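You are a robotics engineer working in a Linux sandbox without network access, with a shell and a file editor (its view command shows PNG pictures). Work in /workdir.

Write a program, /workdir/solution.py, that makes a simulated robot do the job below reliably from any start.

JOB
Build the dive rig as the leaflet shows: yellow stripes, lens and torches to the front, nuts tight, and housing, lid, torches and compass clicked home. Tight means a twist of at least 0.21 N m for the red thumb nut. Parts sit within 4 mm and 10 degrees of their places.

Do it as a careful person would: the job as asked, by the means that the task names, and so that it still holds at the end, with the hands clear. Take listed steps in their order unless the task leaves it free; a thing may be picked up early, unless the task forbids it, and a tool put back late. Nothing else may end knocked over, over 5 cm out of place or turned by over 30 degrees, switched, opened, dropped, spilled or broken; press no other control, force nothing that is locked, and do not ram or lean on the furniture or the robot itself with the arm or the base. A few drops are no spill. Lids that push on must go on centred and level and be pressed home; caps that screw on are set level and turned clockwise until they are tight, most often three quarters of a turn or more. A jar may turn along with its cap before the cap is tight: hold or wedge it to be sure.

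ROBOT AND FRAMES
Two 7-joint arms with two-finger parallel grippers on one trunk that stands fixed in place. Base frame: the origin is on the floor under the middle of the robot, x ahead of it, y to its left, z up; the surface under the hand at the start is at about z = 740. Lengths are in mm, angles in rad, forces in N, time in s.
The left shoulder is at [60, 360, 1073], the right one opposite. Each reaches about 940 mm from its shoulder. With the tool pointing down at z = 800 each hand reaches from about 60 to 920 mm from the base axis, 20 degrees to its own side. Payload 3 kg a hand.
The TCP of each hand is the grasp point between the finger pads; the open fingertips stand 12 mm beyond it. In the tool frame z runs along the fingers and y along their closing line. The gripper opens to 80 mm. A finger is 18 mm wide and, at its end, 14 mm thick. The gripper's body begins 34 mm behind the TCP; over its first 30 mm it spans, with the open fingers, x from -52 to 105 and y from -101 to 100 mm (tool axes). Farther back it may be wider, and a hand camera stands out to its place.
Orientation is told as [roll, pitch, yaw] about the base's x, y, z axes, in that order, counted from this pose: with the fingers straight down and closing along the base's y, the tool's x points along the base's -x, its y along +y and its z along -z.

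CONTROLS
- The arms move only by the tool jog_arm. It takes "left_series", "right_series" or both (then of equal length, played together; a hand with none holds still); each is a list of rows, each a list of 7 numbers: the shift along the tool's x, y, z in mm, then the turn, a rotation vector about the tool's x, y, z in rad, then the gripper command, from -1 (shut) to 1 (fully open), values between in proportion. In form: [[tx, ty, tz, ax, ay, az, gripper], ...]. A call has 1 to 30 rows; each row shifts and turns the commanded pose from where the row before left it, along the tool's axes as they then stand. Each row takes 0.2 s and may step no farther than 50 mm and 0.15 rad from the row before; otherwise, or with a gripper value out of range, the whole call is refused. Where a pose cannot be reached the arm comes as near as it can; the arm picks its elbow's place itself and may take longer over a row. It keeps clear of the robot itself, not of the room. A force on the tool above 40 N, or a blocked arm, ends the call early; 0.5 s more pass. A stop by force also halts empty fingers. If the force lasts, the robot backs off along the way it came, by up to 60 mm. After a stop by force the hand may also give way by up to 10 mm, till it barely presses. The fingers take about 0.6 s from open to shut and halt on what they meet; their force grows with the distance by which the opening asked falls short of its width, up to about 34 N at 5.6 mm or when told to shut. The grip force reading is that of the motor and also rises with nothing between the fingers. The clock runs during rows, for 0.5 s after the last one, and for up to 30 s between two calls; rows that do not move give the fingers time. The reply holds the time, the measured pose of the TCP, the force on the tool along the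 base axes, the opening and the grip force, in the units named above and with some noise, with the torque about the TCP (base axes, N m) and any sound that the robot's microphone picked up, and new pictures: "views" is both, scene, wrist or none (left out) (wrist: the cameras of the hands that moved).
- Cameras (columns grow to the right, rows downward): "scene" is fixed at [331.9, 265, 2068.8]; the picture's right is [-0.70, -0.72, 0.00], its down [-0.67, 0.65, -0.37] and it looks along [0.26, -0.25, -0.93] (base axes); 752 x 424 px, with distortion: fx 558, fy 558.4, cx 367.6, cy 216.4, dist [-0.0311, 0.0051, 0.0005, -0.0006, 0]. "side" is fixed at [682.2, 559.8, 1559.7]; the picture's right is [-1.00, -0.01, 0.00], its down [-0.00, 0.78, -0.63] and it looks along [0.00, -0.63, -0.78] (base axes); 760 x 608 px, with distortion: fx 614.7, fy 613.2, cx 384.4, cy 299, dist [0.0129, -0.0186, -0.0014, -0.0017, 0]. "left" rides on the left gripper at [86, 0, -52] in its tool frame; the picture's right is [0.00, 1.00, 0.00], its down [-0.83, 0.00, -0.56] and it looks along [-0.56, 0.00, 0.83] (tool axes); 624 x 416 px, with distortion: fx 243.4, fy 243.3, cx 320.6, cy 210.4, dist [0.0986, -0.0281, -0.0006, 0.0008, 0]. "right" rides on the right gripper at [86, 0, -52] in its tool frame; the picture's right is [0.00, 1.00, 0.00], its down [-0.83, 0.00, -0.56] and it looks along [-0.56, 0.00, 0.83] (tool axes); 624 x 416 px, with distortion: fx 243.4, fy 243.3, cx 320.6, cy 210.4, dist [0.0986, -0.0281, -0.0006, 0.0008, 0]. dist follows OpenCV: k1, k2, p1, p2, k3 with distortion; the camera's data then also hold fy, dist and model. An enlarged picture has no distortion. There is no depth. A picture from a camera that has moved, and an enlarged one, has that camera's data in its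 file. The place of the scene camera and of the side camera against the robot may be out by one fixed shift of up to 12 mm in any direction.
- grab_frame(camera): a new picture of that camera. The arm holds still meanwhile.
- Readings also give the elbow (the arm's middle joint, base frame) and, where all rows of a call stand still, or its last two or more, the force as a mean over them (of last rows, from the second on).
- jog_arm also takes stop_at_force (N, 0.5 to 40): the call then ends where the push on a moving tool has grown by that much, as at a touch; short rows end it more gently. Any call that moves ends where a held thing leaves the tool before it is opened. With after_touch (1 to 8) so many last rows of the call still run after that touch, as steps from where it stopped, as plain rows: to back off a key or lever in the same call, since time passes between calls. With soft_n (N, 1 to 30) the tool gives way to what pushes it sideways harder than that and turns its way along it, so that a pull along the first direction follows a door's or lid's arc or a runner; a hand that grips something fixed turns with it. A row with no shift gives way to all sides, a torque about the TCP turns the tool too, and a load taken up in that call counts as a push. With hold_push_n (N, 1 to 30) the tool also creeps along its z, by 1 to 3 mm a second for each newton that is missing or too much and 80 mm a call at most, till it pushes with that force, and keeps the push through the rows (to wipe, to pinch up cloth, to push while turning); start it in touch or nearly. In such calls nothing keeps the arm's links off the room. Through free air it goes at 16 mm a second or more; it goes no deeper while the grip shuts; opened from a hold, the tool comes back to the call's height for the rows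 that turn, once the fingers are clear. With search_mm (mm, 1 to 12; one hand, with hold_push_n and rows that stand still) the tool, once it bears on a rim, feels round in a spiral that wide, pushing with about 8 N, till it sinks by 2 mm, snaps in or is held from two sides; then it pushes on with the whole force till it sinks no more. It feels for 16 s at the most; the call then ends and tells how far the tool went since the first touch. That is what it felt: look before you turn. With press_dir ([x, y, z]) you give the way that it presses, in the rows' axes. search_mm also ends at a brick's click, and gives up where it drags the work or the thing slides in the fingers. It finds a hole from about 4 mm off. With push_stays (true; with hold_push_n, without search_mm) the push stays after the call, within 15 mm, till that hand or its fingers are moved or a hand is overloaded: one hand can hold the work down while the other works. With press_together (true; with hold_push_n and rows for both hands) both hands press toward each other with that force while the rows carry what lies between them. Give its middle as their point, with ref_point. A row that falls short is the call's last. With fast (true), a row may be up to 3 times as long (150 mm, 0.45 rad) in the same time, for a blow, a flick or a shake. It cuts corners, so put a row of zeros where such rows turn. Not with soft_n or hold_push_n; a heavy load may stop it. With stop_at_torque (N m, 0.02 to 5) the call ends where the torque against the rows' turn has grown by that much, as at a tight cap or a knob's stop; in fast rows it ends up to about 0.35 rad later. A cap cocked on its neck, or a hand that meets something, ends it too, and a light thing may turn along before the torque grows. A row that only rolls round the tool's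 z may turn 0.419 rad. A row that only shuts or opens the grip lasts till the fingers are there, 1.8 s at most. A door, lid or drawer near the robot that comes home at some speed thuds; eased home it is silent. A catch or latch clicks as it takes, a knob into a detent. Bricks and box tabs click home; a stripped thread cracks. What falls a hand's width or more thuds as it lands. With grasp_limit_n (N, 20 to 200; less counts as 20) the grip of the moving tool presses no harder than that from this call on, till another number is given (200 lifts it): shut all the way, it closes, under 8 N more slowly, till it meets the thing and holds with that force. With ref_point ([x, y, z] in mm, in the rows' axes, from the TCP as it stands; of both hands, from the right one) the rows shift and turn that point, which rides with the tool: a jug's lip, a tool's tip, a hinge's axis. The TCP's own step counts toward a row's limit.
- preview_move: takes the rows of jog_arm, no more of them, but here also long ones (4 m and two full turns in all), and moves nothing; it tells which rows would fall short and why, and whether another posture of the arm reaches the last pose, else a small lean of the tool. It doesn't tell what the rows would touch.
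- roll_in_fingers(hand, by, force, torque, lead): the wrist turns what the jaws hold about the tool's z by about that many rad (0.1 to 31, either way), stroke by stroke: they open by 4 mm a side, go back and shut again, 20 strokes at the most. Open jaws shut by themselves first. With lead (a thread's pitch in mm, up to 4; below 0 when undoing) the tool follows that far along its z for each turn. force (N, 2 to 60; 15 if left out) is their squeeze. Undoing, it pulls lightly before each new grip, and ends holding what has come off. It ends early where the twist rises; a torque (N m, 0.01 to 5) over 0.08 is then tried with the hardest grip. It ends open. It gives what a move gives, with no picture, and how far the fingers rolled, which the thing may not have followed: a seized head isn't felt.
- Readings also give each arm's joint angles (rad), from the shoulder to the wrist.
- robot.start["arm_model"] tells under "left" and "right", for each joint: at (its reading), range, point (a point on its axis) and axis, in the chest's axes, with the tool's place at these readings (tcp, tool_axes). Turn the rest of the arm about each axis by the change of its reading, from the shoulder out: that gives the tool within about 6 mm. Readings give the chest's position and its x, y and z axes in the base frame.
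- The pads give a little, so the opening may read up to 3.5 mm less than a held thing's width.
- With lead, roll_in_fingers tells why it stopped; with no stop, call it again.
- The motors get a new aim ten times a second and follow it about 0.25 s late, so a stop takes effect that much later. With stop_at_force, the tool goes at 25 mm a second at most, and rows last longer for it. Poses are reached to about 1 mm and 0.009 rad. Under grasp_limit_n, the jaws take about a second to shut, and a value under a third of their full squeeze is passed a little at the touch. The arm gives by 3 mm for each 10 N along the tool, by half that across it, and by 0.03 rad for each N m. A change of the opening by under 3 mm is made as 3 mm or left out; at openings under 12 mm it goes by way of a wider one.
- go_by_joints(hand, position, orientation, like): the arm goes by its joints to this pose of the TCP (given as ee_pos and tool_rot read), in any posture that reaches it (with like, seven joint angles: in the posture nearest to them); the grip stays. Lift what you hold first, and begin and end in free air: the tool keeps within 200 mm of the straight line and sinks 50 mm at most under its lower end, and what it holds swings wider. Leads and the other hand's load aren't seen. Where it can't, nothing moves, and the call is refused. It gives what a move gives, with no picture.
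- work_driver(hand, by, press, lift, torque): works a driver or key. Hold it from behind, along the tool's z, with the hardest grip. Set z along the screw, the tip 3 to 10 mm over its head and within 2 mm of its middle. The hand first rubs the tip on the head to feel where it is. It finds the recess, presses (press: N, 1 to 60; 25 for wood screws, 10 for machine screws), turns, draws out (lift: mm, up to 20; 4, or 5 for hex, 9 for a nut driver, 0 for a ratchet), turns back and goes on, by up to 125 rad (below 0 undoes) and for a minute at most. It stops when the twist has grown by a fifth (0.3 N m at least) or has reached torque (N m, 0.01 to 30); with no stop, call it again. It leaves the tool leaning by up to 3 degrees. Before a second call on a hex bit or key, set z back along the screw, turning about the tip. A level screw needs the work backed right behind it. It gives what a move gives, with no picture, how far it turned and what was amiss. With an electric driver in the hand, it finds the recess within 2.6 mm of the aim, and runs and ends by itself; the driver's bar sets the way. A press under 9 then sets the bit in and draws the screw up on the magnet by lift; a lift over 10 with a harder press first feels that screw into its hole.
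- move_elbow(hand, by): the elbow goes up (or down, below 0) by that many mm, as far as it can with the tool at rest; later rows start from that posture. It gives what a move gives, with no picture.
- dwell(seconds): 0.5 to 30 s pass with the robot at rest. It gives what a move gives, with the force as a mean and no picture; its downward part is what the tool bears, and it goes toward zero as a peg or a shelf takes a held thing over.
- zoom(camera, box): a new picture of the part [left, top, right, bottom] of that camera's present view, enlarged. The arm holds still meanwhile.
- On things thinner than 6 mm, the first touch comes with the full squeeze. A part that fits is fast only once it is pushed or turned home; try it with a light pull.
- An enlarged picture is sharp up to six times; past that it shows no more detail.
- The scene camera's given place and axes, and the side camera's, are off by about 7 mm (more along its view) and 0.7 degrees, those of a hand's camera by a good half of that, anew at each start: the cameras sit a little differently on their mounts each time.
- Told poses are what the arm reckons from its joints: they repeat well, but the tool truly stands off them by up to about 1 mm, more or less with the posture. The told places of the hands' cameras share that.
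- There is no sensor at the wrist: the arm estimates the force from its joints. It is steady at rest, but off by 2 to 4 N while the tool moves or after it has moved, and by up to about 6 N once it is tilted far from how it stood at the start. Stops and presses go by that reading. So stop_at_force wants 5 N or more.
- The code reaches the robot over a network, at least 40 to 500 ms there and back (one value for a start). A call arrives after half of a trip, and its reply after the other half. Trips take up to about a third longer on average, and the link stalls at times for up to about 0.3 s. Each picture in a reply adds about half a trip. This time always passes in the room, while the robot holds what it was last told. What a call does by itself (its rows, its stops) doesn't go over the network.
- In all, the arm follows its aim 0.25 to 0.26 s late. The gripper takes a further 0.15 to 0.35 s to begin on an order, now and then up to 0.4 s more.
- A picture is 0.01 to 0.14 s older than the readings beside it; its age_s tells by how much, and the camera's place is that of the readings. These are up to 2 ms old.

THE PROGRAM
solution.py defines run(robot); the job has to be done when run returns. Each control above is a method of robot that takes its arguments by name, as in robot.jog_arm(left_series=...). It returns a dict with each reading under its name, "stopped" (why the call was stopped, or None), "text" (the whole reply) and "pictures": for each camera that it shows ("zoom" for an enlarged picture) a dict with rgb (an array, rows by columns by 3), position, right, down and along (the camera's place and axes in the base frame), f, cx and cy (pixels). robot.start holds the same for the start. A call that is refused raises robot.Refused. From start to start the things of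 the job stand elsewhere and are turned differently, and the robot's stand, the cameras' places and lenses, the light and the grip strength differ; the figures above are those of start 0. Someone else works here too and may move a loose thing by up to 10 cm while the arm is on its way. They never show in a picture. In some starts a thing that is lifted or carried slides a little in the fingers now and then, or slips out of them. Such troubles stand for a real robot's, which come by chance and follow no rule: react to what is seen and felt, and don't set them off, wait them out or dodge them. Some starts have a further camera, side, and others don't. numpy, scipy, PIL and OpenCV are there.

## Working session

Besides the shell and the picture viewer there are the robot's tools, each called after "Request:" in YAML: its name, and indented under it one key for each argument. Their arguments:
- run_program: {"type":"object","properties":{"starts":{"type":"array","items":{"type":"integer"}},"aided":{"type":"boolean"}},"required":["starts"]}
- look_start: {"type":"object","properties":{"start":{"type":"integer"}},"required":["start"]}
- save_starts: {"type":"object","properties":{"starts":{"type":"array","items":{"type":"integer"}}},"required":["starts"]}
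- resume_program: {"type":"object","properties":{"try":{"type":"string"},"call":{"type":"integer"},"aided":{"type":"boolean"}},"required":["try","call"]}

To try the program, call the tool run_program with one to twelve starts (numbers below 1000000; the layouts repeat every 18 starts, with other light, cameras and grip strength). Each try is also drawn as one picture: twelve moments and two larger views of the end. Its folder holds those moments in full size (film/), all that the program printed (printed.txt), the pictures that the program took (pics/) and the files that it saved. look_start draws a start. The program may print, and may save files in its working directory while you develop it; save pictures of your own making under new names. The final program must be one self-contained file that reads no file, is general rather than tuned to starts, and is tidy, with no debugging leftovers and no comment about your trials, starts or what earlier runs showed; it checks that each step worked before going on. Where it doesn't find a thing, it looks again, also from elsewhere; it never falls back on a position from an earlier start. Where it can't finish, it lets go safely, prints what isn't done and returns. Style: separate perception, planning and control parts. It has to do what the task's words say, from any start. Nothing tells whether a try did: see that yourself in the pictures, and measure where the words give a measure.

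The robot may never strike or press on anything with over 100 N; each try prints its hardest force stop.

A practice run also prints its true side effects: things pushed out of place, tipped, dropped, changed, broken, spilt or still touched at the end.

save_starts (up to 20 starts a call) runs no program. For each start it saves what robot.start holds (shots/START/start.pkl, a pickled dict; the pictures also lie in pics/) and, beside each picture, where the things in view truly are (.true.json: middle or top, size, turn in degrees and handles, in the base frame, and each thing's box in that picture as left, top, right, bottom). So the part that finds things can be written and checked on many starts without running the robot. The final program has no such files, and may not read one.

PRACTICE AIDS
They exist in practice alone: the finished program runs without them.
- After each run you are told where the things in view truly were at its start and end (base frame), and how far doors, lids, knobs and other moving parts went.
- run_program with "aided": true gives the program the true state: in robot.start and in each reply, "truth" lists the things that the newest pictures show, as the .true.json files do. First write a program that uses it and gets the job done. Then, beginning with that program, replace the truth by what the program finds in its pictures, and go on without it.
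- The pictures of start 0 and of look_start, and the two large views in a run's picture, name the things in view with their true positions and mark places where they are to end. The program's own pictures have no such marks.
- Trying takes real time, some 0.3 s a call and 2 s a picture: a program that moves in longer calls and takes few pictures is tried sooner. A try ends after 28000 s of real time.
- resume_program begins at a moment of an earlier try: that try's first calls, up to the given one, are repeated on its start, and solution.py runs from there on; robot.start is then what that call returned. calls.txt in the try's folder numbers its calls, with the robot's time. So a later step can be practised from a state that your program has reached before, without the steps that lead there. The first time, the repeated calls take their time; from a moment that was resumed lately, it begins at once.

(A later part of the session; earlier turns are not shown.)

```bash
cd /workdir; cat src/41_grasps.py
```

```text
# ----------------------------------------------------------------------------
# Planning: grasps
# ----------------------------------------------------------------------------

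PAD_MIDDLE = 3.5
WIDEST = 80
ACROSS, ALONG, ENDWISE = [pose()], [pose(yaw=pi / 2)], [pose(roll=pi / 2)]
ALL_ROUND = [pose(yaw=k * pi / 12) for k in range(12)]
PITCHES = np.r_[np.arange(-30, 30) * pi / 30, 0.24, -0.24, 0.375]

# Where the pads may hold a thing: its width there, the closing lines (along the thing's y,
# x or z), the pads' middle as lists of x, y and z, best first, and a cost.
PINCHES = {
    "base": [(48, ACROSS, (0, 8, -8, 10, -10), (4,), (23.5, 24.2), 0)],
    "housing": [(38, ACROSS, (0, 3, -3, 6, -6), (0,), (29, 32, 34.5), 0),
                (47.2, ACROSS, (22.5, -22.5), (-4.6,), (28, 33, 18), 8),
                (38, ENDWISE, (26, -26), (-12, 12), (19,), 8)],
    "camera": [(26, ACROSS, (0, 6, -6, 12, -12, 22, -22), (0,), (37, 40, 30, 22, 8), 0),
               (64, ALONG, (0,), (0, 3, -3), (37, 40, 30, 22, 8), 0.3),
               (44, ENDWISE, (0, 20, -20), (0, 3, -3), (22,), 8)],
    "lid": [(38, ACROSS, (0, 4, -4, 8, -8), (0,), (9.8, 11.2, 12.5, 13.5), 0),
            (38, ACROSS, (0, 14, -14, 28, -28), (0,), (13.8, 2.2, 6), 8),
            (16, ENDWISE, (0, 28, -28), (12, -12), (8,), 8)],
    "filter": [(4, ACROSS, (0, 5, -5, 10, -10), (0,), (38.5, 40.5, 35), 0),
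               (44, ALONG, (0,), (0, 7.8, -7.8, 10.7, -10.7, 11.7, -11.7), (31, 20), 8),
               (40, ENDWISE, (0,), (7.8, -7.8, 10.7, -10.7), (20,), 8)],
    "weight": [(46, ACROSS, (0,), (0,), (9.8, 11.2, 12.5, 13.7), 0),
               (46, ACROSS, (0,), (0,), (15.4, 16.2), 3),
               (12, ENDWISE, (15,), (0,), (6,), 8)],
    "grip": [(29.4, ACROSS, (0,), (0,), (76, 79, 70, 56, 42), 0)],
    "bar": [(35.8, ACROSS, (0, 8, -8, 16, -16), (0,), (6, 8, 9.8, 11), 0),
            (35.8, ACROSS, (0, 20, -20), (0,), (13.7, 2), 8),
            (8, ALONG, (PIN, -PIN), (0,), (22, 28), 12),
            (8, ENDWISE, (23, -23), (11, -11), (4,), 12)],
    "nut": [(29.8, ACROSS, (0,), (0,), (11, 12.5, 14, 6, 2.2, 0), 0),
            (16, ENDWISE, (3,), (0,), (8,), 8)],
    "compass": [(29.8, ALL_ROUND, (0,), (0,), (15, 16.5, 17.5, 9, 5, 2), 0),
                (19, ENDWISE, (0,), (0,), (9.5,), 8)],
    "float": [(35.8, ACROSS, (0,), (0,), (32, 36, 26), 0),
              (44, ENDWISE, (0, 5), (0,), (22,), 8)],
    "torch": [(29.8, ALONG, (0,), (2, 6), (44, 47), 0),
              (29.8, ALONG, (0,), (19, -4), (44,), 6),
              (56, ACROSS, (0,), (0,), (44, 49), 6),
              (29.8, ENDWISE, (0,), (21,), (44,), 8)],
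}

# The sides on which a thing can stand, upright first, each with the lean from
# which it still settles there.
ON_END = [pose(pitch=pi / 2), pose(pitch=-pi / 2)]
STANCES = {
    "base": [(pose(), 0.3)], "weight": [(pose(), 0.6)], "bar": [(pose(), 0.6)], "filter": [(pose(), 0)],
    "grip": [(pose(), 0.12)], "float": [(pose(), 0.3)], "torch": [(pose(), 0)],
    "housing": [(pose(), 0.4), *((T, 0.16) for T in ON_END)],
    "camera": [(pose(), 0.25), *((T, 0.16) for T in ON_END)],
    "lid": [(pose(), 0.5), *((T, 0.04) for T in ON_END)],
    "nut": [(pose(), 0.5), (ON_END[0], 0.32)],
    "compass": [(pose(), 0.5), (ON_END[0], 0.36)],
}


@dataclass(eq=False)
class Grasp:
    """The tool's pose in the frame of the thing that it holds. The fingers shut to no less than least."""
    kind: Kind
    tool: np.ndarray
    width: float
    least: float
    cost: float

    @cached_property
    def fouling(self):
        """The cost of the hand's nearness to the thing itself."""
        points = apply(inv(self.tool), self.kind.shape.skin)
        fingers = distance_to(finger_solids(self.width + 2), points)
        hand = distance_to(HAND_SOLIDS, points)
        return 4 * ramp(hand, 9, 2) + ramp(fingers, 0.8, 0.3) if fingers > 0.3 and hand > 2 else np.inf


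@lru_cache(maxsize=None)
def grasps(kind):
    found = []
    pitches = [pose(pitch=pitch) @ TOOL_DOWN @ pose(z=-PAD_MIDDLE) for pitch in PITCHES]
    for width, lines, xs, ys, zs, extra in PINCHES[kind.name]:
        flips = (0, pi) if kind.turns == 1 or lines is ENDWISE else (0,)
        for x, y, (rank, z), line, flip in product(xs, ys, enumerate(zs), lines, flips):
            cost = extra + 0.07 * (abs(x - xs[0]) + abs(y - ys[0])) + 0.25 * rank
            pinch = pose(x, y, z) @ line @ pose(yaw=flip)
            found += [Grasp(kind, pinch @ pitch, width, max(width - 4.5, 1), cost) for pitch in pitches]
    return found


def rough_grasps(thing):
    """Pinches from all round a thing as it lies. It may swing into line as the fingers shut."""
    points, found = apply(thing.pose, thing.kind.shape.surface), []
    centre = points.mean(axis=0)
    for yaw, rise in product(np.arange(24) * pi / 12, np.linspace(0, points[:, 2].max() + 4 - centre[2], 4)):
        pinch = pose(*centre + rise * UP, yaw)
        local = apply(inv(pinch), points)
        across = local[(np.abs(local[:, 0]) < 16) & (local[:, 2] > -14), 1]
        if len(across) and np.ptp(across) < WIDEST - 7:
            pinch = inv(thing.pose) @ pinch @ pose(y=(across.min() + across.max()) / 2)
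            found += [Grasp(thing.kind, pinch @ pose(pitch=pitch) @ TOOL_DOWN @ pose(z=-PAD_MIDDLE),
                            np.ptp(across), 1, 10 + np.ptp(across) / 15 + rise / 4) for pitch in np.arange(-4, 5) * 0.24]
    return found


def lean_costs(poses, tools, most_tilt):
    """For each tool (in a thing's frame) and pose of the thing, the cost of the tool's lean."""
    upward = poses[:, 2] @ tools
    angle, roll = np.arccos(np.clip(-upward[..., 2], -1, 1)), np.abs(upward[..., 1])
    good = (angle < most_tilt) & (roll < 0.45)
    good[good] = (upward[good] @ hand_corners().T).min(axis=1) > TABLE
    return np.where(good, 1.2 * angle + 3 * roll, np.inf)


# ----------------------------------------------------------------------------
# Planning: bringing a thing from one place to another
# ----------------------------------------------------------------------------

@dataclass
class Goals:
    """Poses at which a thing may be let go, with the poses in which it then comes to rest.

    slide is how far it may slide down by itself; most_tilt limits the tool's lean.
    """
    poses: np.ndarray
    rests: np.ndarray
    slide: float = 0.0
    most_tilt: float = 1.0

    @cached_property
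    def costs(self):
        agreement = (self.poses[:, 2, :3] * self.rests[:, 2, :3]).sum(axis=1)
        return 5 * np.arccos(np.clip(agreement, -1, 1))

    def has(self, rest):
        return any(np.array_equal(T, rest) for T in self.rests)

    def without(self, unwanted):
        keep = np.array([not unwanted(T) for T in self.rests], bool)
        return Goals(self.poses[keep], self.rests[keep], self.slide, self.most_tilt)


@dataclass
class Pick:
    """How to take a thing: which of its like turns the grasp means, and the fingers' opening."""
    turn: np.ndarray
    opening: float
    cost: float


@dataclass
class Place:
    """Where a thing is let go, or how far above that, and how it comes to rest."""
    goal: np.ndarray
    drop: float
    rest: np.ndarray
    cost: float


@dataclass
class Transfer:
    thing: Thing
    arm: object
    grasp: Grasp
    pick: Pick
    place: Place
    cost: float

    @property
    def grip(self):
        """The tool's pose when it takes the thing."""
        return self.thing.pose @ self.pick.turn @ self.grasp.tool


def cheapest(options):
    return min((option for option in options if option and option.cost < np.inf),
               key=lambda option: option.cost, default=None)


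def least_first(costs):
    return sorted(np.flatnonzero(costs < np.inf), key=lambda k: costs[k])


class Planner:
    """Plans how one thing gets from where it is to another place."""
    LET_GO = 8
    AWKWARD = 10

    def __init__(self, scene, arms, thing, without=(), closest=1.5):
        self.arms, self.kind, self.thing = arms, thing.kind, thing
        self.relief = Relief(scene, [thing, *without], closest)
        self.bench = scene.bench[0, 3]

    def strains(self, arm, poses, tools, costs):
        """These costs of each tool at each pose of the thing, with the arm's strain added."""
        k, m = np.nonzero(costs < np.inf)
        reached, out = poses[m] @ tools[k], costs.copy()
        if len(k):
            out[k, m] += arm.linkage.strain(reached, self.relief) + 0.1 * np.abs(reached[:, 0, 1])
        return out

    def best_pick(self, start, grasp, costs, limit):
        """The cheapest way, under a limit, to take the thing in this grasp."""
        best = Pick(None, None, limit)
        for k in least_first(costs):
            tool = start @ self.kind.symmetries[k] @ grasp.tool
            if any(norm(turn_between(T, tool)) < 0.35 for T in self.thing.failed):
                continue
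            for extra, cost in ((16, costs[k]), (7, costs[k] + 1)):
                if cost < best.cost:
                    opening = min(round(grasp.width + extra), WIDEST)
                    cost += Relief.crowding(self.relief.hand_lack(tool, opening))
                    best = min(best, Pick(self.kind.symmetries[k], opening, cost), key=lambda pick: pick.cost)
        return best if best.opening else None

    def best_place(self, goals, tool, width, costs, limit=np.inf, slack=0.0):
        """The cheapest way, under a limit, to let go of the thing that this tool holds."""
        best = Place(None, None, None, limit)
        for k in least_first(costs):
            if costs[k] < best.cost:
                lack = self.relief.hand_lack(goals.poses[k] @ tool, min(round(width + self.LET_GO), WIDEST))
                lack[:, 0] -= slack
                for drop in {0.0, *lack[(lack > 0) & (lack < goals.slide)]}:
                    cost = costs[k] + Relief.crowding(lack - drop) + 0.05 * drop
                    best = min(best, Place(goals.poses[k], drop, goals.rests[k], cost), key=lambda place: place.cost)
        return None if best.goal is None else best

    def transfer(self, goals, start=None, rough=False):
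        """The best way to bring the thing to one of the goals in one grasp, or None."""
        start = self.thing.pose if start is None else start
        starts, choice = start @ self.kind.symmetries, grasps(self.kind) + (rough_grasps(self.thing) if rough else [])
        tools = np.array([grasp.tool for grasp in choice])
        first = lean_costs(starts, tools, 1.0)
        usable = np.flatnonzero(first.min(axis=1) < np.inf)
        choice, tools, first = [choice[k] for k in usable], tools[usable], first[usable]
        last = lean_costs(goals.poses, tools, goals.most_tilt) + goals.costs
        bounds = [grasp.cost for grasp in choice] + first.min(axis=1) + last.min(axis=1, initial=np.inf)
        order, best = least_first(bounds), Transfer(None, None, None, None, None, np.inf)
        for batch in (order[k:k + 20] for k in range(0, len(order), 20)):
            batch = [k for k in batch if bounds[k] < best.cost and bounds[k] + choice[k].fouling < best.cost]
            for arm in self.arms:
                here = self.strains(arm, starts, tools[batch], first[batch])
                reached = np.where(here.min(axis=1, keepdims=True) < np.inf, last[batch], np.inf)
                for k, a, b in zip(batch, here, self.strains(arm, goals.poses, tools[batch], reached)):
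                    grasp = choice[k]
                    own = grasp.cost + grasp.fouling
                    pick = b.min() < np.inf and self.best_pick(start, grasp, a, best.cost - own - b.min())
                    place = pick and self.best_place(goals, grasp.tool, grasp.width, b, best.cost - own - pick.cost)
                    if place:
                        best = Transfer(self.thing, arm, grasp, pick, place, own + pick.cost + place.cost)
        return best if best.arm else None

    def place_held(self, arm, goals):
        """The best way to bring the thing to one of the goals as the hand now holds it, or None."""
        tools = inv(arm.in_hand)[None]
        costs = self.strains(arm, goals.poses, tools, lean_costs(goals.poses, tools, 1.2) + goals.costs)[0]
        costs += [norm(turn_between(T, self.thing.pose)) for T in goals.poses]
        return self.best_place(goals, tools[0], arm.width, costs, slack=2.5)

    def standing(self, T, x, y):
        """The thing turned like T, on the table, with its middle over x and y."""
        T = shifted(T, [x, y, 0] - apply(T, self.kind.shape.middle))
        return raised(T, TABLE - apply(T, self.kind.shape.edge)[:, 2].min())

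    def has_room(self, T):
        cells = self.relief.cells(apply(T, self.kind.shape.skin[::5]))
        return max(self.relief.layers[-1][cells].max(), self.relief.floor[cells].max()) < TABLE + 1

    def rests(self, stances, clear_of=()):
        """Goals on the bare table, to either side of the rig, for these (side up, lean) pairs."""
        poses, rests = [], []
        for (stance, give), side, yaw in product(stances, (1, -1), np.arange(12) * pi / 6):
            spots = (self.standing(pose(yaw=yaw) @ stance, self.bench + x, side * y)
                     for y in (300, 350, 250, 400) for x in (0, 40, -35))
            rest = next((T for T in spots if self.has_room(T) and all(gap_between(T, t.pose) > 170 for t in clear_of)), None)
            if rest is None:
                continue
            x, y, height = apply(rest, self.kind.shape.middle) - TABLE * UP
            for dx, dy in [(0, 0)] + [d for g in (give / 2, give) if g for d in ((g, 0), (-g, 0), (0, g), (0, -g))]:
                leaning = pose(yaw=yaw) @ pose(pitch=dx, roll=-dy) @ stance
                poses.append(self.standing(leaning, *apply(pose(x, y, yaw=yaw), [dx * height, dy * height, 0])[:2]))
                rests.append(rest)
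        return Goals(np.reshape(poses, (-1, 4, 4)), np.reshape(rests, (-1, 4, 4)))

    @cached_property
    def stages(self):
        """Rests on the table on the way to a seat: upright, on end, and turned as it is now."""
        upright, *others = STANCES[self.kind.name]
        return [self.rests(stances) for stances in ([upright], others, [(self.thing.pose, 0)])]

    def route(self, goals, depth=3, start=None):
        """The first transfer of a way to a goal, with rests between where need be, at the whole way's cost."""
        best = self.transfer(goals, start)
        for stage, rests in enumerate(self.stages[:depth] if not best or best.cost > self.AWKWARD else ()):
            for _ in range(3):
                first = self.transfer(rests, start, rough=rests is self.stages[-1])
                then = first and self.route(goals, stage, first.place.rest)
                if not first or then:
                    break
                tried = first.place.rest
                rests = rests.without(lambda T: gap_between(T, tried) < 200 and norm(turn_between(T, tried)) < 0.6)
            if then:
                return cheapest([best, replace(first, cost=first.cost + then.cost + 1)])
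        return best


def next_transfer(scene, arms, things, goals):
    """What to move first so as to bring one of these things to a goal: that thing, or one in its way."""
    def effort(plan):
        return plan.cost if plan else np.inf

    plan = cheapest(Planner(scene, arms, thing).transfer(goals) for thing in things)
    if effort(plan) > Planner.AWKWARD:
        plan = cheapest(Planner(scene, arms, thing).route(goals) for thing in things)
    if effort(plan) < 7:
        return plan
    thing = plan.thing if plan else things[0]
    near = sorted((t for t in scene.things if not t.mounted and 0 < norm(t.middle - thing.middle) < 170),
                  key=lambda t: norm(t.middle - thing.middle))[:6]

    free = Planner(scene, arms, thing, near).route(goals)
    if not near or not effort(free) < effort(plan) - 3:
        return plan

    def hindrance(other):
        relief = Relief(scene, {thing, *near} - {other})
        return (effort(Planner(scene, arms, thing, [other]).transfer(goals)) < effort(free) + 2,
                Relief.crowding(relief.hand_lack(free.grip, free.pick.opening)))

    for other in sorted(near, key=hindrance, reverse=True)[:3]:
        planner = Planner(scene, arms, other)
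        aside = planner.transfer(planner.rests(STANCES[other.kind.name][:1], clear_of=[thing]))
        if aside and aside.cost < effort(plan) - 3:
            return aside
    return plan
```

```bash
cd /workdir; cat src/60_job.py
```

```text
# ----------------------------------------------------------------------------
# Control: moving about and looking
# ----------------------------------------------------------------------------

class Workplace:
    """Both arms and the scene that they work in."""
    SURVEY_BOX = [125, 60, 515, 320]

    def __init__(self, robot):
        self.link = Link(robot)
        self.arms = [Arm(self.link, side) for side in ("left", "right")]
        self.scene = Scene()
        self.chance = np.random.default_rng(0)

    def travel(self, arm, goal):
        """Get the other arm out of the way, and go to the goal or to a safe height above it."""
        for other in self.arms:
            if other is not arm and other.linkage.side * other.tool[1, 3] < 380:
                self.park(other)
        self.cross(arm, goal)

    def cross(self, arm, goal):
        """Rise, and cross over all that is in the way; a load goes slowly and stays low."""
        start, stride, slope = (arm.tool, 28, 0.8) if arm.load else (arm.tool, 45, 0.0)
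        course, length = arm.sweep(start, goal, stride)
        marks = np.linspace(0, 1, int(length / 10) + 2)
        heights = np.full(len(marks), TABLE + 200)
        if self.scene.fixtures:
            load = apply(arm.in_hand, arm.load.kind.shape.shell[::3]) if arm.load else np.zeros((0, 3))
            tools = np.array([course(mark) for mark in marks])
            heights = Relief(self.scene, [arm.load]).cruise(tools, arm.linkage, round(arm.width), load)
        if arm.load:
            heights[[0, -1]] = np.maximum(heights[[0, -1]], [start[2, 3], goal[2, 3]])
        heights = (heights - slope * np.maximum(length * np.abs(marks[:, None] - marks) - 25, 0)).max(axis=1)
        if not arm.load:
            heights = np.maximum(heights, np.interp(marks, [0, 1], [start[2, 3], goal[2, 3]]))
        if heights[0] > start[2, 3] + 2:
            way = arm.line(raised(start, heights[0] - start[2, 3]), stride=stride)
        else:
            way = []
        for share in eased(length, stride):
            T = course(share)
            way.append(raised(T, np.interp(share, marks, heights) - T[2, 3]))
        arm.go(way)
        arm.lift_elbow()

    def park(self, arm):
        home = tool_at(420, arm.linkage.side * 400, TABLE + 320)
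        self.cross(arm, home)
        easy = arm.linkage.postures(home[None])[0][0]
        if np.abs(arm.read("joint angles") - easy).max() > 0.8:
            self.link.call("go_by_joints", hand=arm.side, position=home[:3, 3].tolist(),
                           orientation=[0, 0, 0], like=easy.tolist())

    def survey(self):
        """Calibrate the cameras and find the trays and the things."""
        wide, close = [], []
        for arm in self.arms:
            for y in (330, 110):
                self.travel(arm, tool_at(610, arm.linkage.side * y, TABLE + 340, pitch=0.22))
                if arm.mount is CAMERA_MOUNT:
                    arm.calibrate()
                wide.append(arm.wide_view())
                close.append(arm.zoomed_view(self.SURVEY_BOX))
            if arm.mount is CAMERA_MOUNT:
                raise Trouble(f"the {arm.side} camera does not show the fingers")
        if not self.scene.find_fixtures(wide):
            raise Trouble("the trays were not found")
        for views in (close, wide):
            self.scene.find(views, KINDS.values())
        middle = pose(*np.mean(self.scene.table, axis=0), TABLE)
        self.scene.lost = [Thing(kind, middle) for kind in KINDS.values() for _ in range(self.scene.missing(kind))]

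    def hover(self, arm, x, y, height):
        """Bring a hand's camera over a spot of the table, or as near to it as is easy."""
        spots = np.linspace([max(x, 370), y], [520, arm.linkage.side * 250], 30)
        tools = np.array([tool_at(*spot, TABLE + height, pitch=0.25) for spot in spots])
        self.travel(arm, tools[np.argmax(arm.linkage.strain(tools, Relief(self.scene)) < 2.2)])
        if arm.asked < WIDEST:
            arm.set_fingers(WIDEST)

    def nearer_arm(self, point):
        return self.arms[bool(point[1] < 0)]

    def examine(self, kind, suspect):
        """Look closely at a suspect from all sides. Tells whether it is a thing of this kind."""
        arm, (x, y, _), views = self.nearer_arm(suspect.middle), suspect.middle, []
        ends = suspect.view.on_plane(np.tile(suspect.pixel, (2, 1)), np.array([TABLE, suspect.top + 15]))
        box = (np.r_[ends, [suspect.middle]][:, None] + kind.shape.radius * np.r_[np.eye(3), -np.eye(3)]).reshape(-1, 3)
        for dx, dy in ((20, 90), (120, 0), (20, -90)):
            self.hover(arm, x + dx, y + dy, 230 + max(suspect.top - TABLE - 100, 0))
            views.append(arm.view_of(box))
        return self.scene.find_fallen(views, kind, suspect)

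    def search(self, kind, near):
        """Look from place after place, nearest first, for a thing of this kind with any side up."""
        (low, high), examined = self.scene.table, []
        spots = list(product(self.scene.bench[0, 3] + np.array([-40, 130, 290]),
                             np.linspace(low[1] + 200, high[1] - 150, 5)))
        for spot in [near[:2] + [20, 0], *sorted(spots, key=lambda spot: norm(spot - near[:2]))]:
            arm = self.nearer_arm(spot)
            self.hover(arm, *(spot + self.chance.uniform(-20, 20, 2)), 260)
            fresh = [suspect for suspect in self.scene.suspects(arm.wide_view(), kind)
                     if sum(norm((suspect.middle - place)[:2]) < 40 for place in examined) < 2]
            for suspect in fresh[:2]:
                examined.append(suspect.middle)
                if self.examine(kind, suspect):
                    return True
        return False

    def search_lost(self):
        """Look for each thing that has been lost sight of, and at the rig, which may have moved with it."""
        for base in self.scene.named("base", mounted=True) if self.scene.lost else ():
            arm = self.nearer_arm(self.scene.lost[-1].middle)
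            self.hover(arm, *base.middle[:2] + self.chance.uniform([30, -40], [90, 40]), 290)
            self.follow_rig([arm.wide_view()])
        while self.scene.lost:
            thing = self.scene.lost[-1]
            if self.scene.missing(thing.kind):
                self.search(thing.kind, thing.middle)
            self.scene.lost.pop()

    def follow_rig(self, views):
        scene = self.scene
        if not (scene.follow_rig(views) or scene.follow_rig(views, 4) or scene.find_rig(views[0])):
            raise Trouble("the rig is not where it was")


# ----------------------------------------------------------------------------
# Control: taking things and setting them down
# ----------------------------------------------------------------------------

class Handler(Workplace):
    """Moves loose things about."""
    HOVER = 70.0

    def approach(self, plan):
        """Bring the open fingers round a thing. Tells whether it was still where the plan has it."""
        arm, thing, expected = plan.arm, plan.thing, plan.grip
        self.travel(arm, raised(expected, self.HOVER))
        arm.set_fingers(plan.pick.opening + 30)
        if not self.scene.confirm_round([arm.wide_view()], thing):
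            self.scene.lose(thing)
            return False
        lack = Relief(self.scene, but=[thing]).hand_lack(plan.grip, plan.pick.opening)
        TRACE("take", thing.kind.name, arm.side, bearings(plan.grip).round(2), plan.pick.opening, lack[:, 0].round(1))
        if gap_between(expected, plan.grip) > 8 or lack[:, 0].max() > 1.5:
            return False
        arm.set_fingers(plan.pick.opening)
        if not arm.feel(raised(plan.grip, 22)):
            expected = plan.grip
            if not self.scene.confirm([arm.wide_view()], thing) or gap_between(expected, plan.grip) > 5:
                thing.failed.append(expected)
                arm.go(arm.line(raised(arm.tool, self.HOVER)))
                return False
            arm.feel(plan.grip, slow=10)
        if gap_between(arm.tool, plan.grip) > 2.5:
            raise Trouble(f"the hand met something on its way to the {thing.kind.name}")
        return True

    def take(self, plan):
        """Pick a thing up. Tells whether it was still where the plan has it."""
        arm, thing = plan.arm, plan.thing
        try:
            if not self.approach(plan):
                return False
            free = arm.push
            arm.set_fingers(arm.SHUT)
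            TRACE("gripped", arm.width, (arm.tool[:3, 3] - plan.grip[:3, 3]).round(1))
            if not plan.grasp.least < arm.width < plan.grasp.width + 1.5:
                raise Trouble(f"the fingers missed the {thing.kind.name}")
        except Trouble:
            thing.failed.append(plan.grip)
            raise
        held = inv(plan.grasp.tool)
        held[[0, 2], 3] = (inv(arm.tool) @ thing.pose @ plan.pick.turn)[[0, 2], 3]
        arm.load, arm.in_hand, arm.held_width = thing, held, arm.width
        if arm.follow(arm.line(raised(arm.tool, 20), stride=10), rest=0):
            raise Trouble(f"the {thing.kind.name} did not come up with the hand")
        if free - arm.push > 8.5 and thing.kind.name != "base":
            arm.feel(plan.grip, force=20)
            self.scene.lose(thing)
            self.let_go(arm)
            raise Trouble(f"the {thing.kind.name} is caught on something")
        return True

    def let_go(self, arm):
        arm.set_fingers(arm.width + Planner.LET_GO)
        arm.load = None
        arm.go(arm.line(raised(arm.tool, self.HOVER), stride=25))

    def see_hold(self, arm, views):
        """See how the thing sits in the fingers. Tells whether the pictures show it."""
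        if not arm.holds:
            raise Trouble(f"the {arm.load.kind.name} has slipped out of the fingers")
        seen = self.scene.follow_held(views, arm.load, arm.tool)
        arm.in_hand = inv(arm.tool) @ arm.load.pose
        return seen

    def set_down(self, arm, place):
        """Lower the held thing till it touches the table, let go, and see how it has come to rest."""
        def above(height):
            return raised(place.goal @ inv(arm.in_hand), height)

        thing = arm.load
        self.travel(arm, above(25))
        self.see_hold(arm, [arm.wide_view()])
        if not arm.feel(above(10)):
            arm.feel(above(-3), slow=8)
        TRACE("set down", (thing.pose[:3, 3] - place.goal[:3, 3]).round(1), arm.push)
        if not arm.holds:
            raise Trouble(f"the {thing.kind.name} has slipped out of the fingers")
        self.let_go(arm)
        thing.pose, thing.failed = place.rest, []
        if not self.scene.confirm([arm.wide_view()], thing) or lean(place.rest) > 0.01:
            self.scene.lose(thing)

    def empty_hand(self, arm):
        """Set aside what the hand holds, or take note that it is gone."""
        thing = arm.load
        if thing:
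            arm.set_fingers(arm.SHUT)
        if thing and arm.holds:
            planner = Planner(self.scene, self.arms, thing)
            hanging = planner.rests([(TOOL_DOWN @ arm.in_hand, 0)])
            place = planner.place_held(arm, planner.stages[0]) or planner.place_held(arm, hanging)
            if not place:
                raise Trouble(f"there is no place to set the {thing.kind.name} down")
            self.set_down(arm, place)
        elif thing or arm.tool[2, 3] < TABLE + 200:
            self.scene.lose(thing)
            self.let_go(arm)

    def fetch(self, kind, goals):
        """Take up a thing of this kind in a grasp that can bring it to one of the goals."""
        for _ in range(10):
            self.search_lost()
            if not self.scene.named(kind.name) and not self.search(kind, self.scene.bench[:3, 3]):
                raise Trouble(f"no {kind.name} was found")
            things = self.scene.named(kind.name)
            things = [t for t in things if gap_between(t.pose, self.scene.bench) < 180] or things
            plan = next_transfer(self.scene, self.arms, things, goals)
            if not plan:
                self.scene.lose(things[0])
                raise Trouble(f"there is no way to take the {kind.name}")
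            TRACE("plan", plan.thing.kind.name, goals.has(plan.place.rest), round(plan.cost, 1), plan.place.drop, "w", plan.grasp.width)
            if self.take(plan):
                if goals.has(plan.place.rest):
                    return plan
                self.set_down(plan.arm, plan.place)
        raise Trouble(f"the {kind.name} could not be taken")


# ----------------------------------------------------------------------------
# Control: putting the parts on the rig
# ----------------------------------------------------------------------------

class Insertion:
    """A held part on its way into its seat."""

    def __init__(self, work, plan, step):
        self.work, self.scene, self.step = work, work.scene, step
        self.arm, self.part = plan.arm, plan.arm.load
        self.carrier = self.scene.named(step.carrier, mounted=True)[0]
        self.local = inv(self.carrier.pose) @ plan.place.goal
        self.drop = plan.place.drop

    @property
    def seat(self):
        return self.carrier.pose @ self.local

    def above(self, height):
        """The tool's pose when the part is that high over its seat."""
        return raised(self.seat, height) @ inv(self.arm.in_hand)

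    @property
    def height(self):
        return self.arm.tool[2, 3] - self.above(0)[2, 3]

    def sight_past(self):
        """See the rig from before and behind it, past a part that hides it from straight above."""
        arm, bench, views = self.arm, self.scene.bench, []
        for side in (1, -1):
            self.work.travel(arm, shifted(self.above(self.step.entry + 25), side * 105 * bench[:3, 1]))
            for view in (arm.wide_view(), arm.view_of(apply(self.carrier.pose, self.carrier.kind.shape.edge))):
                view.blockers.append(self.part.body)
                views.append(view)
        self.work.follow_rig(views)

    def sight(self):
        """See both the held part and the rig in the same pictures."""
        arm, edge = self.arm, self.part.kind.shape.edge
        views = [arm.wide_view(),
                 arm.view_of(np.r_[apply(self.part.pose, edge), apply(raised(self.seat, self.step.entry), edge)])]
        if not self.work.see_hold(arm, views):
            raise Trouble(f"the {self.step.part} is not in the fingers as it was")
        if not self.step.hides_rig:
            self.work.follow_rig(views)
        if self.carrier.kind.name != "base":
            self.scene.follow_carrier(views, self.carrier)

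    def line_up(self):
        """Bring the part to just over where it enters, and see that the hand can follow it down."""
        arm, entry = self.arm, self.step.entry
        if self.step.hides_rig:
            self.sight_past()
        self.work.travel(arm, self.above(entry + 15))
        for _ in range(4):
            self.sight()
            miss = norm((self.part.pose[:3, 3] - self.seat[:3, 3])[:2])
            TRACE("miss", (self.above(0)[:2, 3] - arm.tool[:2, 3]).round(2), turn_between(arm.tool, self.above(0)).round(3), self.height)
            if self.height < entry + 10 and miss < 1.2 and norm(turn_between(arm.tool, self.above(0))) < 0.025:
                break
            if miss > 3 and self.height > entry + 10:
                arm.go(arm.line(self.above(self.height)))
            arm.feel(self.above(entry + 6))
        goals = Goals(self.seat[None], self.seat[None], self.step.slide)
        place = Planner(self.scene, [arm], self.part, closest=0).place_held(arm, goals)
        TRACE("drop", self.drop, place and place.drop)
        if not place:
            raise Trouble(f"the {self.step.part} has slid too far in the fingers")
        self.drop = place.drop
        arm.feel(self.above(entry + 3))

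    @property
    def is_down(self):
        if not self.arm.holds:
            raise Trouble(f"the {self.step.part} has slipped out of the fingers")
        return self.height < max(self.drop, self.step.thread) + 3.2

    def lower(self):
        """Lower the part in. Tells whether it went as far as it should."""
        arm, step = self.arm, self.step
        free, clicks = arm.push, self.work.link.clicks
        if not arm.feel(self.above(step.entry - 4), slow=7):
            arm.feel(self.above(self.drop if self.drop > 1.5 else -2), slow=6)
        TRACE("inserted", round(self.height, 1), arm.read("ft_force"), free)
        if not self.is_down:
            arm.feel_round()
            TRACE("felt", (arm.tool[:3, 3] - self.above(0)[:3, 3]).round(1), arm.read("ft_force"))
        if not self.is_down:
            return False
        for force in (30, 36) if step.clicks else ():
            if self.work.link.clicks == clicks:
                arm.press(force, free)
        return not step.clicks or self.work.link.clicks > clicks

    def carry_out(self):
        """Put the part in and let go of it."""
        for _ in range(3):
            self.line_up()
            if self.lower():
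                self.arm.set_fingers(self.arm.width + Planner.LET_GO)
                self.arm.load, self.part.pose = None, raised(self.seat, self.step.thread)
                return
            self.arm.feel(self.above(self.step.entry + 15))
        raise Trouble(f"the {self.step.part} does not go in")


class Builder(Handler):
    """Builds the rig step by step, with one arm at a time."""
    NUT_HOLD = 18.5
    LEAD = 1.25

    def __init__(self, robot):
        super().__init__(robot)
        self.done, self.clicked = {}, set()

    def place_base(self):
        kind, bench = KINDS["base"], self.scene.bench
        self.search_lost()
        if not any(kind.is_at(t.pose, bench, 10, 0.1) for t in self.scene.named("base")):
            plan = self.fetch(kind, Goals(bench[None], bench[None], most_tilt=0.63))
            self.set_down(plan.arm, plan.place)
        for base in self.scene.named("base"):
            base.mounted = kind.is_at(base.pose, bench, 10, 0.1)
        if not self.scene.named("base", mounted=True):
            raise Trouble("the base does not stand where it was put")

    def seat(self, step):
        return self.scene.named(step.carrier, mounted=True)[0].pose @ step.seat

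    def stroke(self, arm, seat, opening, push, angle, stride, torque):
        """Take a new hold on a nut and turn it. Tells whether its twist stopped the turn."""
        def centre():
            return tool_at(*seat[:2, 3], seat[2, 3] + self.NUT_HOLD, bearings(arm.tool)[3])

        arm.set_fingers(36)
        if gap_between(arm.tool, centre()) > 10 and arm.feel(centre(), slow=10):
            raise Trouble("the fingers do not get round the nut")
        arm.follow([centre()], rest=0)
        room = arm.linkage.roll_room(arm.read("joint angles")) - 0.35
        if room < angle:
            arm.roll(room - angle)
            arm.follow([centre()], rest=0)
        arm.set_fingers(opening)
        if not 25 < arm.width < 32:
            raise Trouble("the nut is not between the fingers")
        arm.follow([raised(arm.tool, -push)], rest=0)
        stopped = arm.roll(angle, stride, stop_at_torque=torque)
        TRACE("stroke", angle, arm.read("wrist_torque"), arm.read("ft_force"), arm.width)
        return bool(stopped)

    def screw(self, arm, nut, seat):
        """Spin a nut down its post with a light grip, and tighten it with the hardest."""
        def tighten():
            return self.stroke(arm, seat, arm.SHUT, 4, 0.8, 0.05, 0.38)

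        expected = (nut.pose[2, 3] - seat[2, 3]) / self.LEAD * 2 * pi
        for left in np.arange(expected, -30, -5):
            stopped = self.stroke(arm, seat, 28, 1, 5, 0.41, 0.45 if left > 13 else 0.25)
            nut.pose = raised(seat, max(left - 5, 0) * self.LEAD / (2 * pi))
            if (stopped or left < 0) and tighten() and tighten():
                arm.set_fingers(40)
                return
        raise Trouble("the nut does not get tight")

    def inspect(self, arm, part, step):
        """See that a part is home."""
        def home(T):
            return T is not None and gap_between(T, self.seat(step)) < 3 + 2 * step.clicks and lean(T) < 0.1

        views = [arm.wide_view(), arm.view_of(apply(part.pose, part.kind.shape.edge))]
        seen = self.scene.over_seat(views, part, self.seat(step), step.entry)
        if not home(seen) and self.scene.follow_rig(views):
            seen = self.scene.over_seat(views, part, self.seat(step), step.entry)
        part.mounted = home(seen)
        if not part.mounted:
            self.scene.lose(part)
            raise Trouble(f"the {step.part} is not home")
        part.pose, self.done[step] = self.seat(step), part

    def in_seat(self, step):
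        """A part that is already in its seat without having been checked there, or None."""
        kind, goal = KINDS[step.part], raised(self.seat(step), step.thread / 2)
        return next((thing for thing in self.scene.named(step.part) if step.clicks == (step in self.clicked)
                     and kind.is_at(thing.pose, goal, 3 + step.thread / 2, 0.15)), None)

    def mount(self, step):
        self.search_lost()
        part = self.in_seat(step)
        if part:
            arm = self.nearer_arm(part.middle)
            self.travel(arm, tool_at(*part.middle + 50 * UP))
        else:
            self.clicked.discard(step)
            plan = self.fetch(KINDS[step.part], step.goals(self.seat(step)))
            part, arm = plan.thing, plan.arm
            Insertion(self, plan, step).carry_out()
            if step.clicks:
                self.clicked.add(step)
        if step.thread:
            try:
                self.screw(arm, part, self.seat(step))
            except Trouble:
                self.scene.lose(part)
                raise
        arm.go(arm.line(raised(arm.tool, 45), stride=25))
        self.inspect(arm, part, step)

    def review(self):
        """See that the parts on top, which nothing holds down, are all still home."""
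        for step in STEPS:
            if step.carrier == "bar":
                arm, part = self.arms[1], self.done.pop(step)
                self.travel(arm, tool_at(*part.middle + 80 * UP))
                self.inspect(arm, part, step)

    def persist(self, action, *arguments):
        """Try an action till it works, with empty hands each time."""
        for tries in range(8):
            try:
                for arm in self.arms if tries else ():
                    self.empty_hand(arm)
                return action(*arguments)
            except Trouble as trouble:
                TRACE("TROUBLE", trouble)
                CHECKPOINT(self, None)
                print(f"Trying again: {trouble}.")
                last = trouble
        raise last

    def mount_all(self):
        for step in STEPS:
            if step not in self.done:
                CHECKPOINT(self, f"{STEPS.index(step)}_{step.part}")
                self.persist(self.mount, step)

    def build(self):
        if not self.scene.fixtures:
            self.persist(self.survey)
        CHECKPOINT(self, "base")
        if not self.scene.named("base", mounted=True):
            self.persist(self.place_base)
        for _ in range(3):
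            self.mount_all()
            CHECKPOINT(self, "end")
            with suppress(Trouble):
                return self.review()
        self.mount_all()

    def withdraw(self):
        """Let go of everything and take the hands away."""
        for arm in self.arms:
            for action in (self.empty_hand, self.empty_hand, self.park):
                with suppress(Trouble):
                    action(arm)

    def not_done(self):
        names = [step.part for step in STEPS if step not in self.done]
        return names if self.scene.named("base", mounted=True) else ["base"] + names


def run(robot):
    builder = Builder(robot)
    try:
        builder.build()
    except Trouble as trouble:
        print(f"Stopping: {trouble}.")
    finally:
        builder.withdraw()
    missing = builder.not_done()
    print(f"Not done: {', '.join(missing)}." if missing else "The rig is built.")
```

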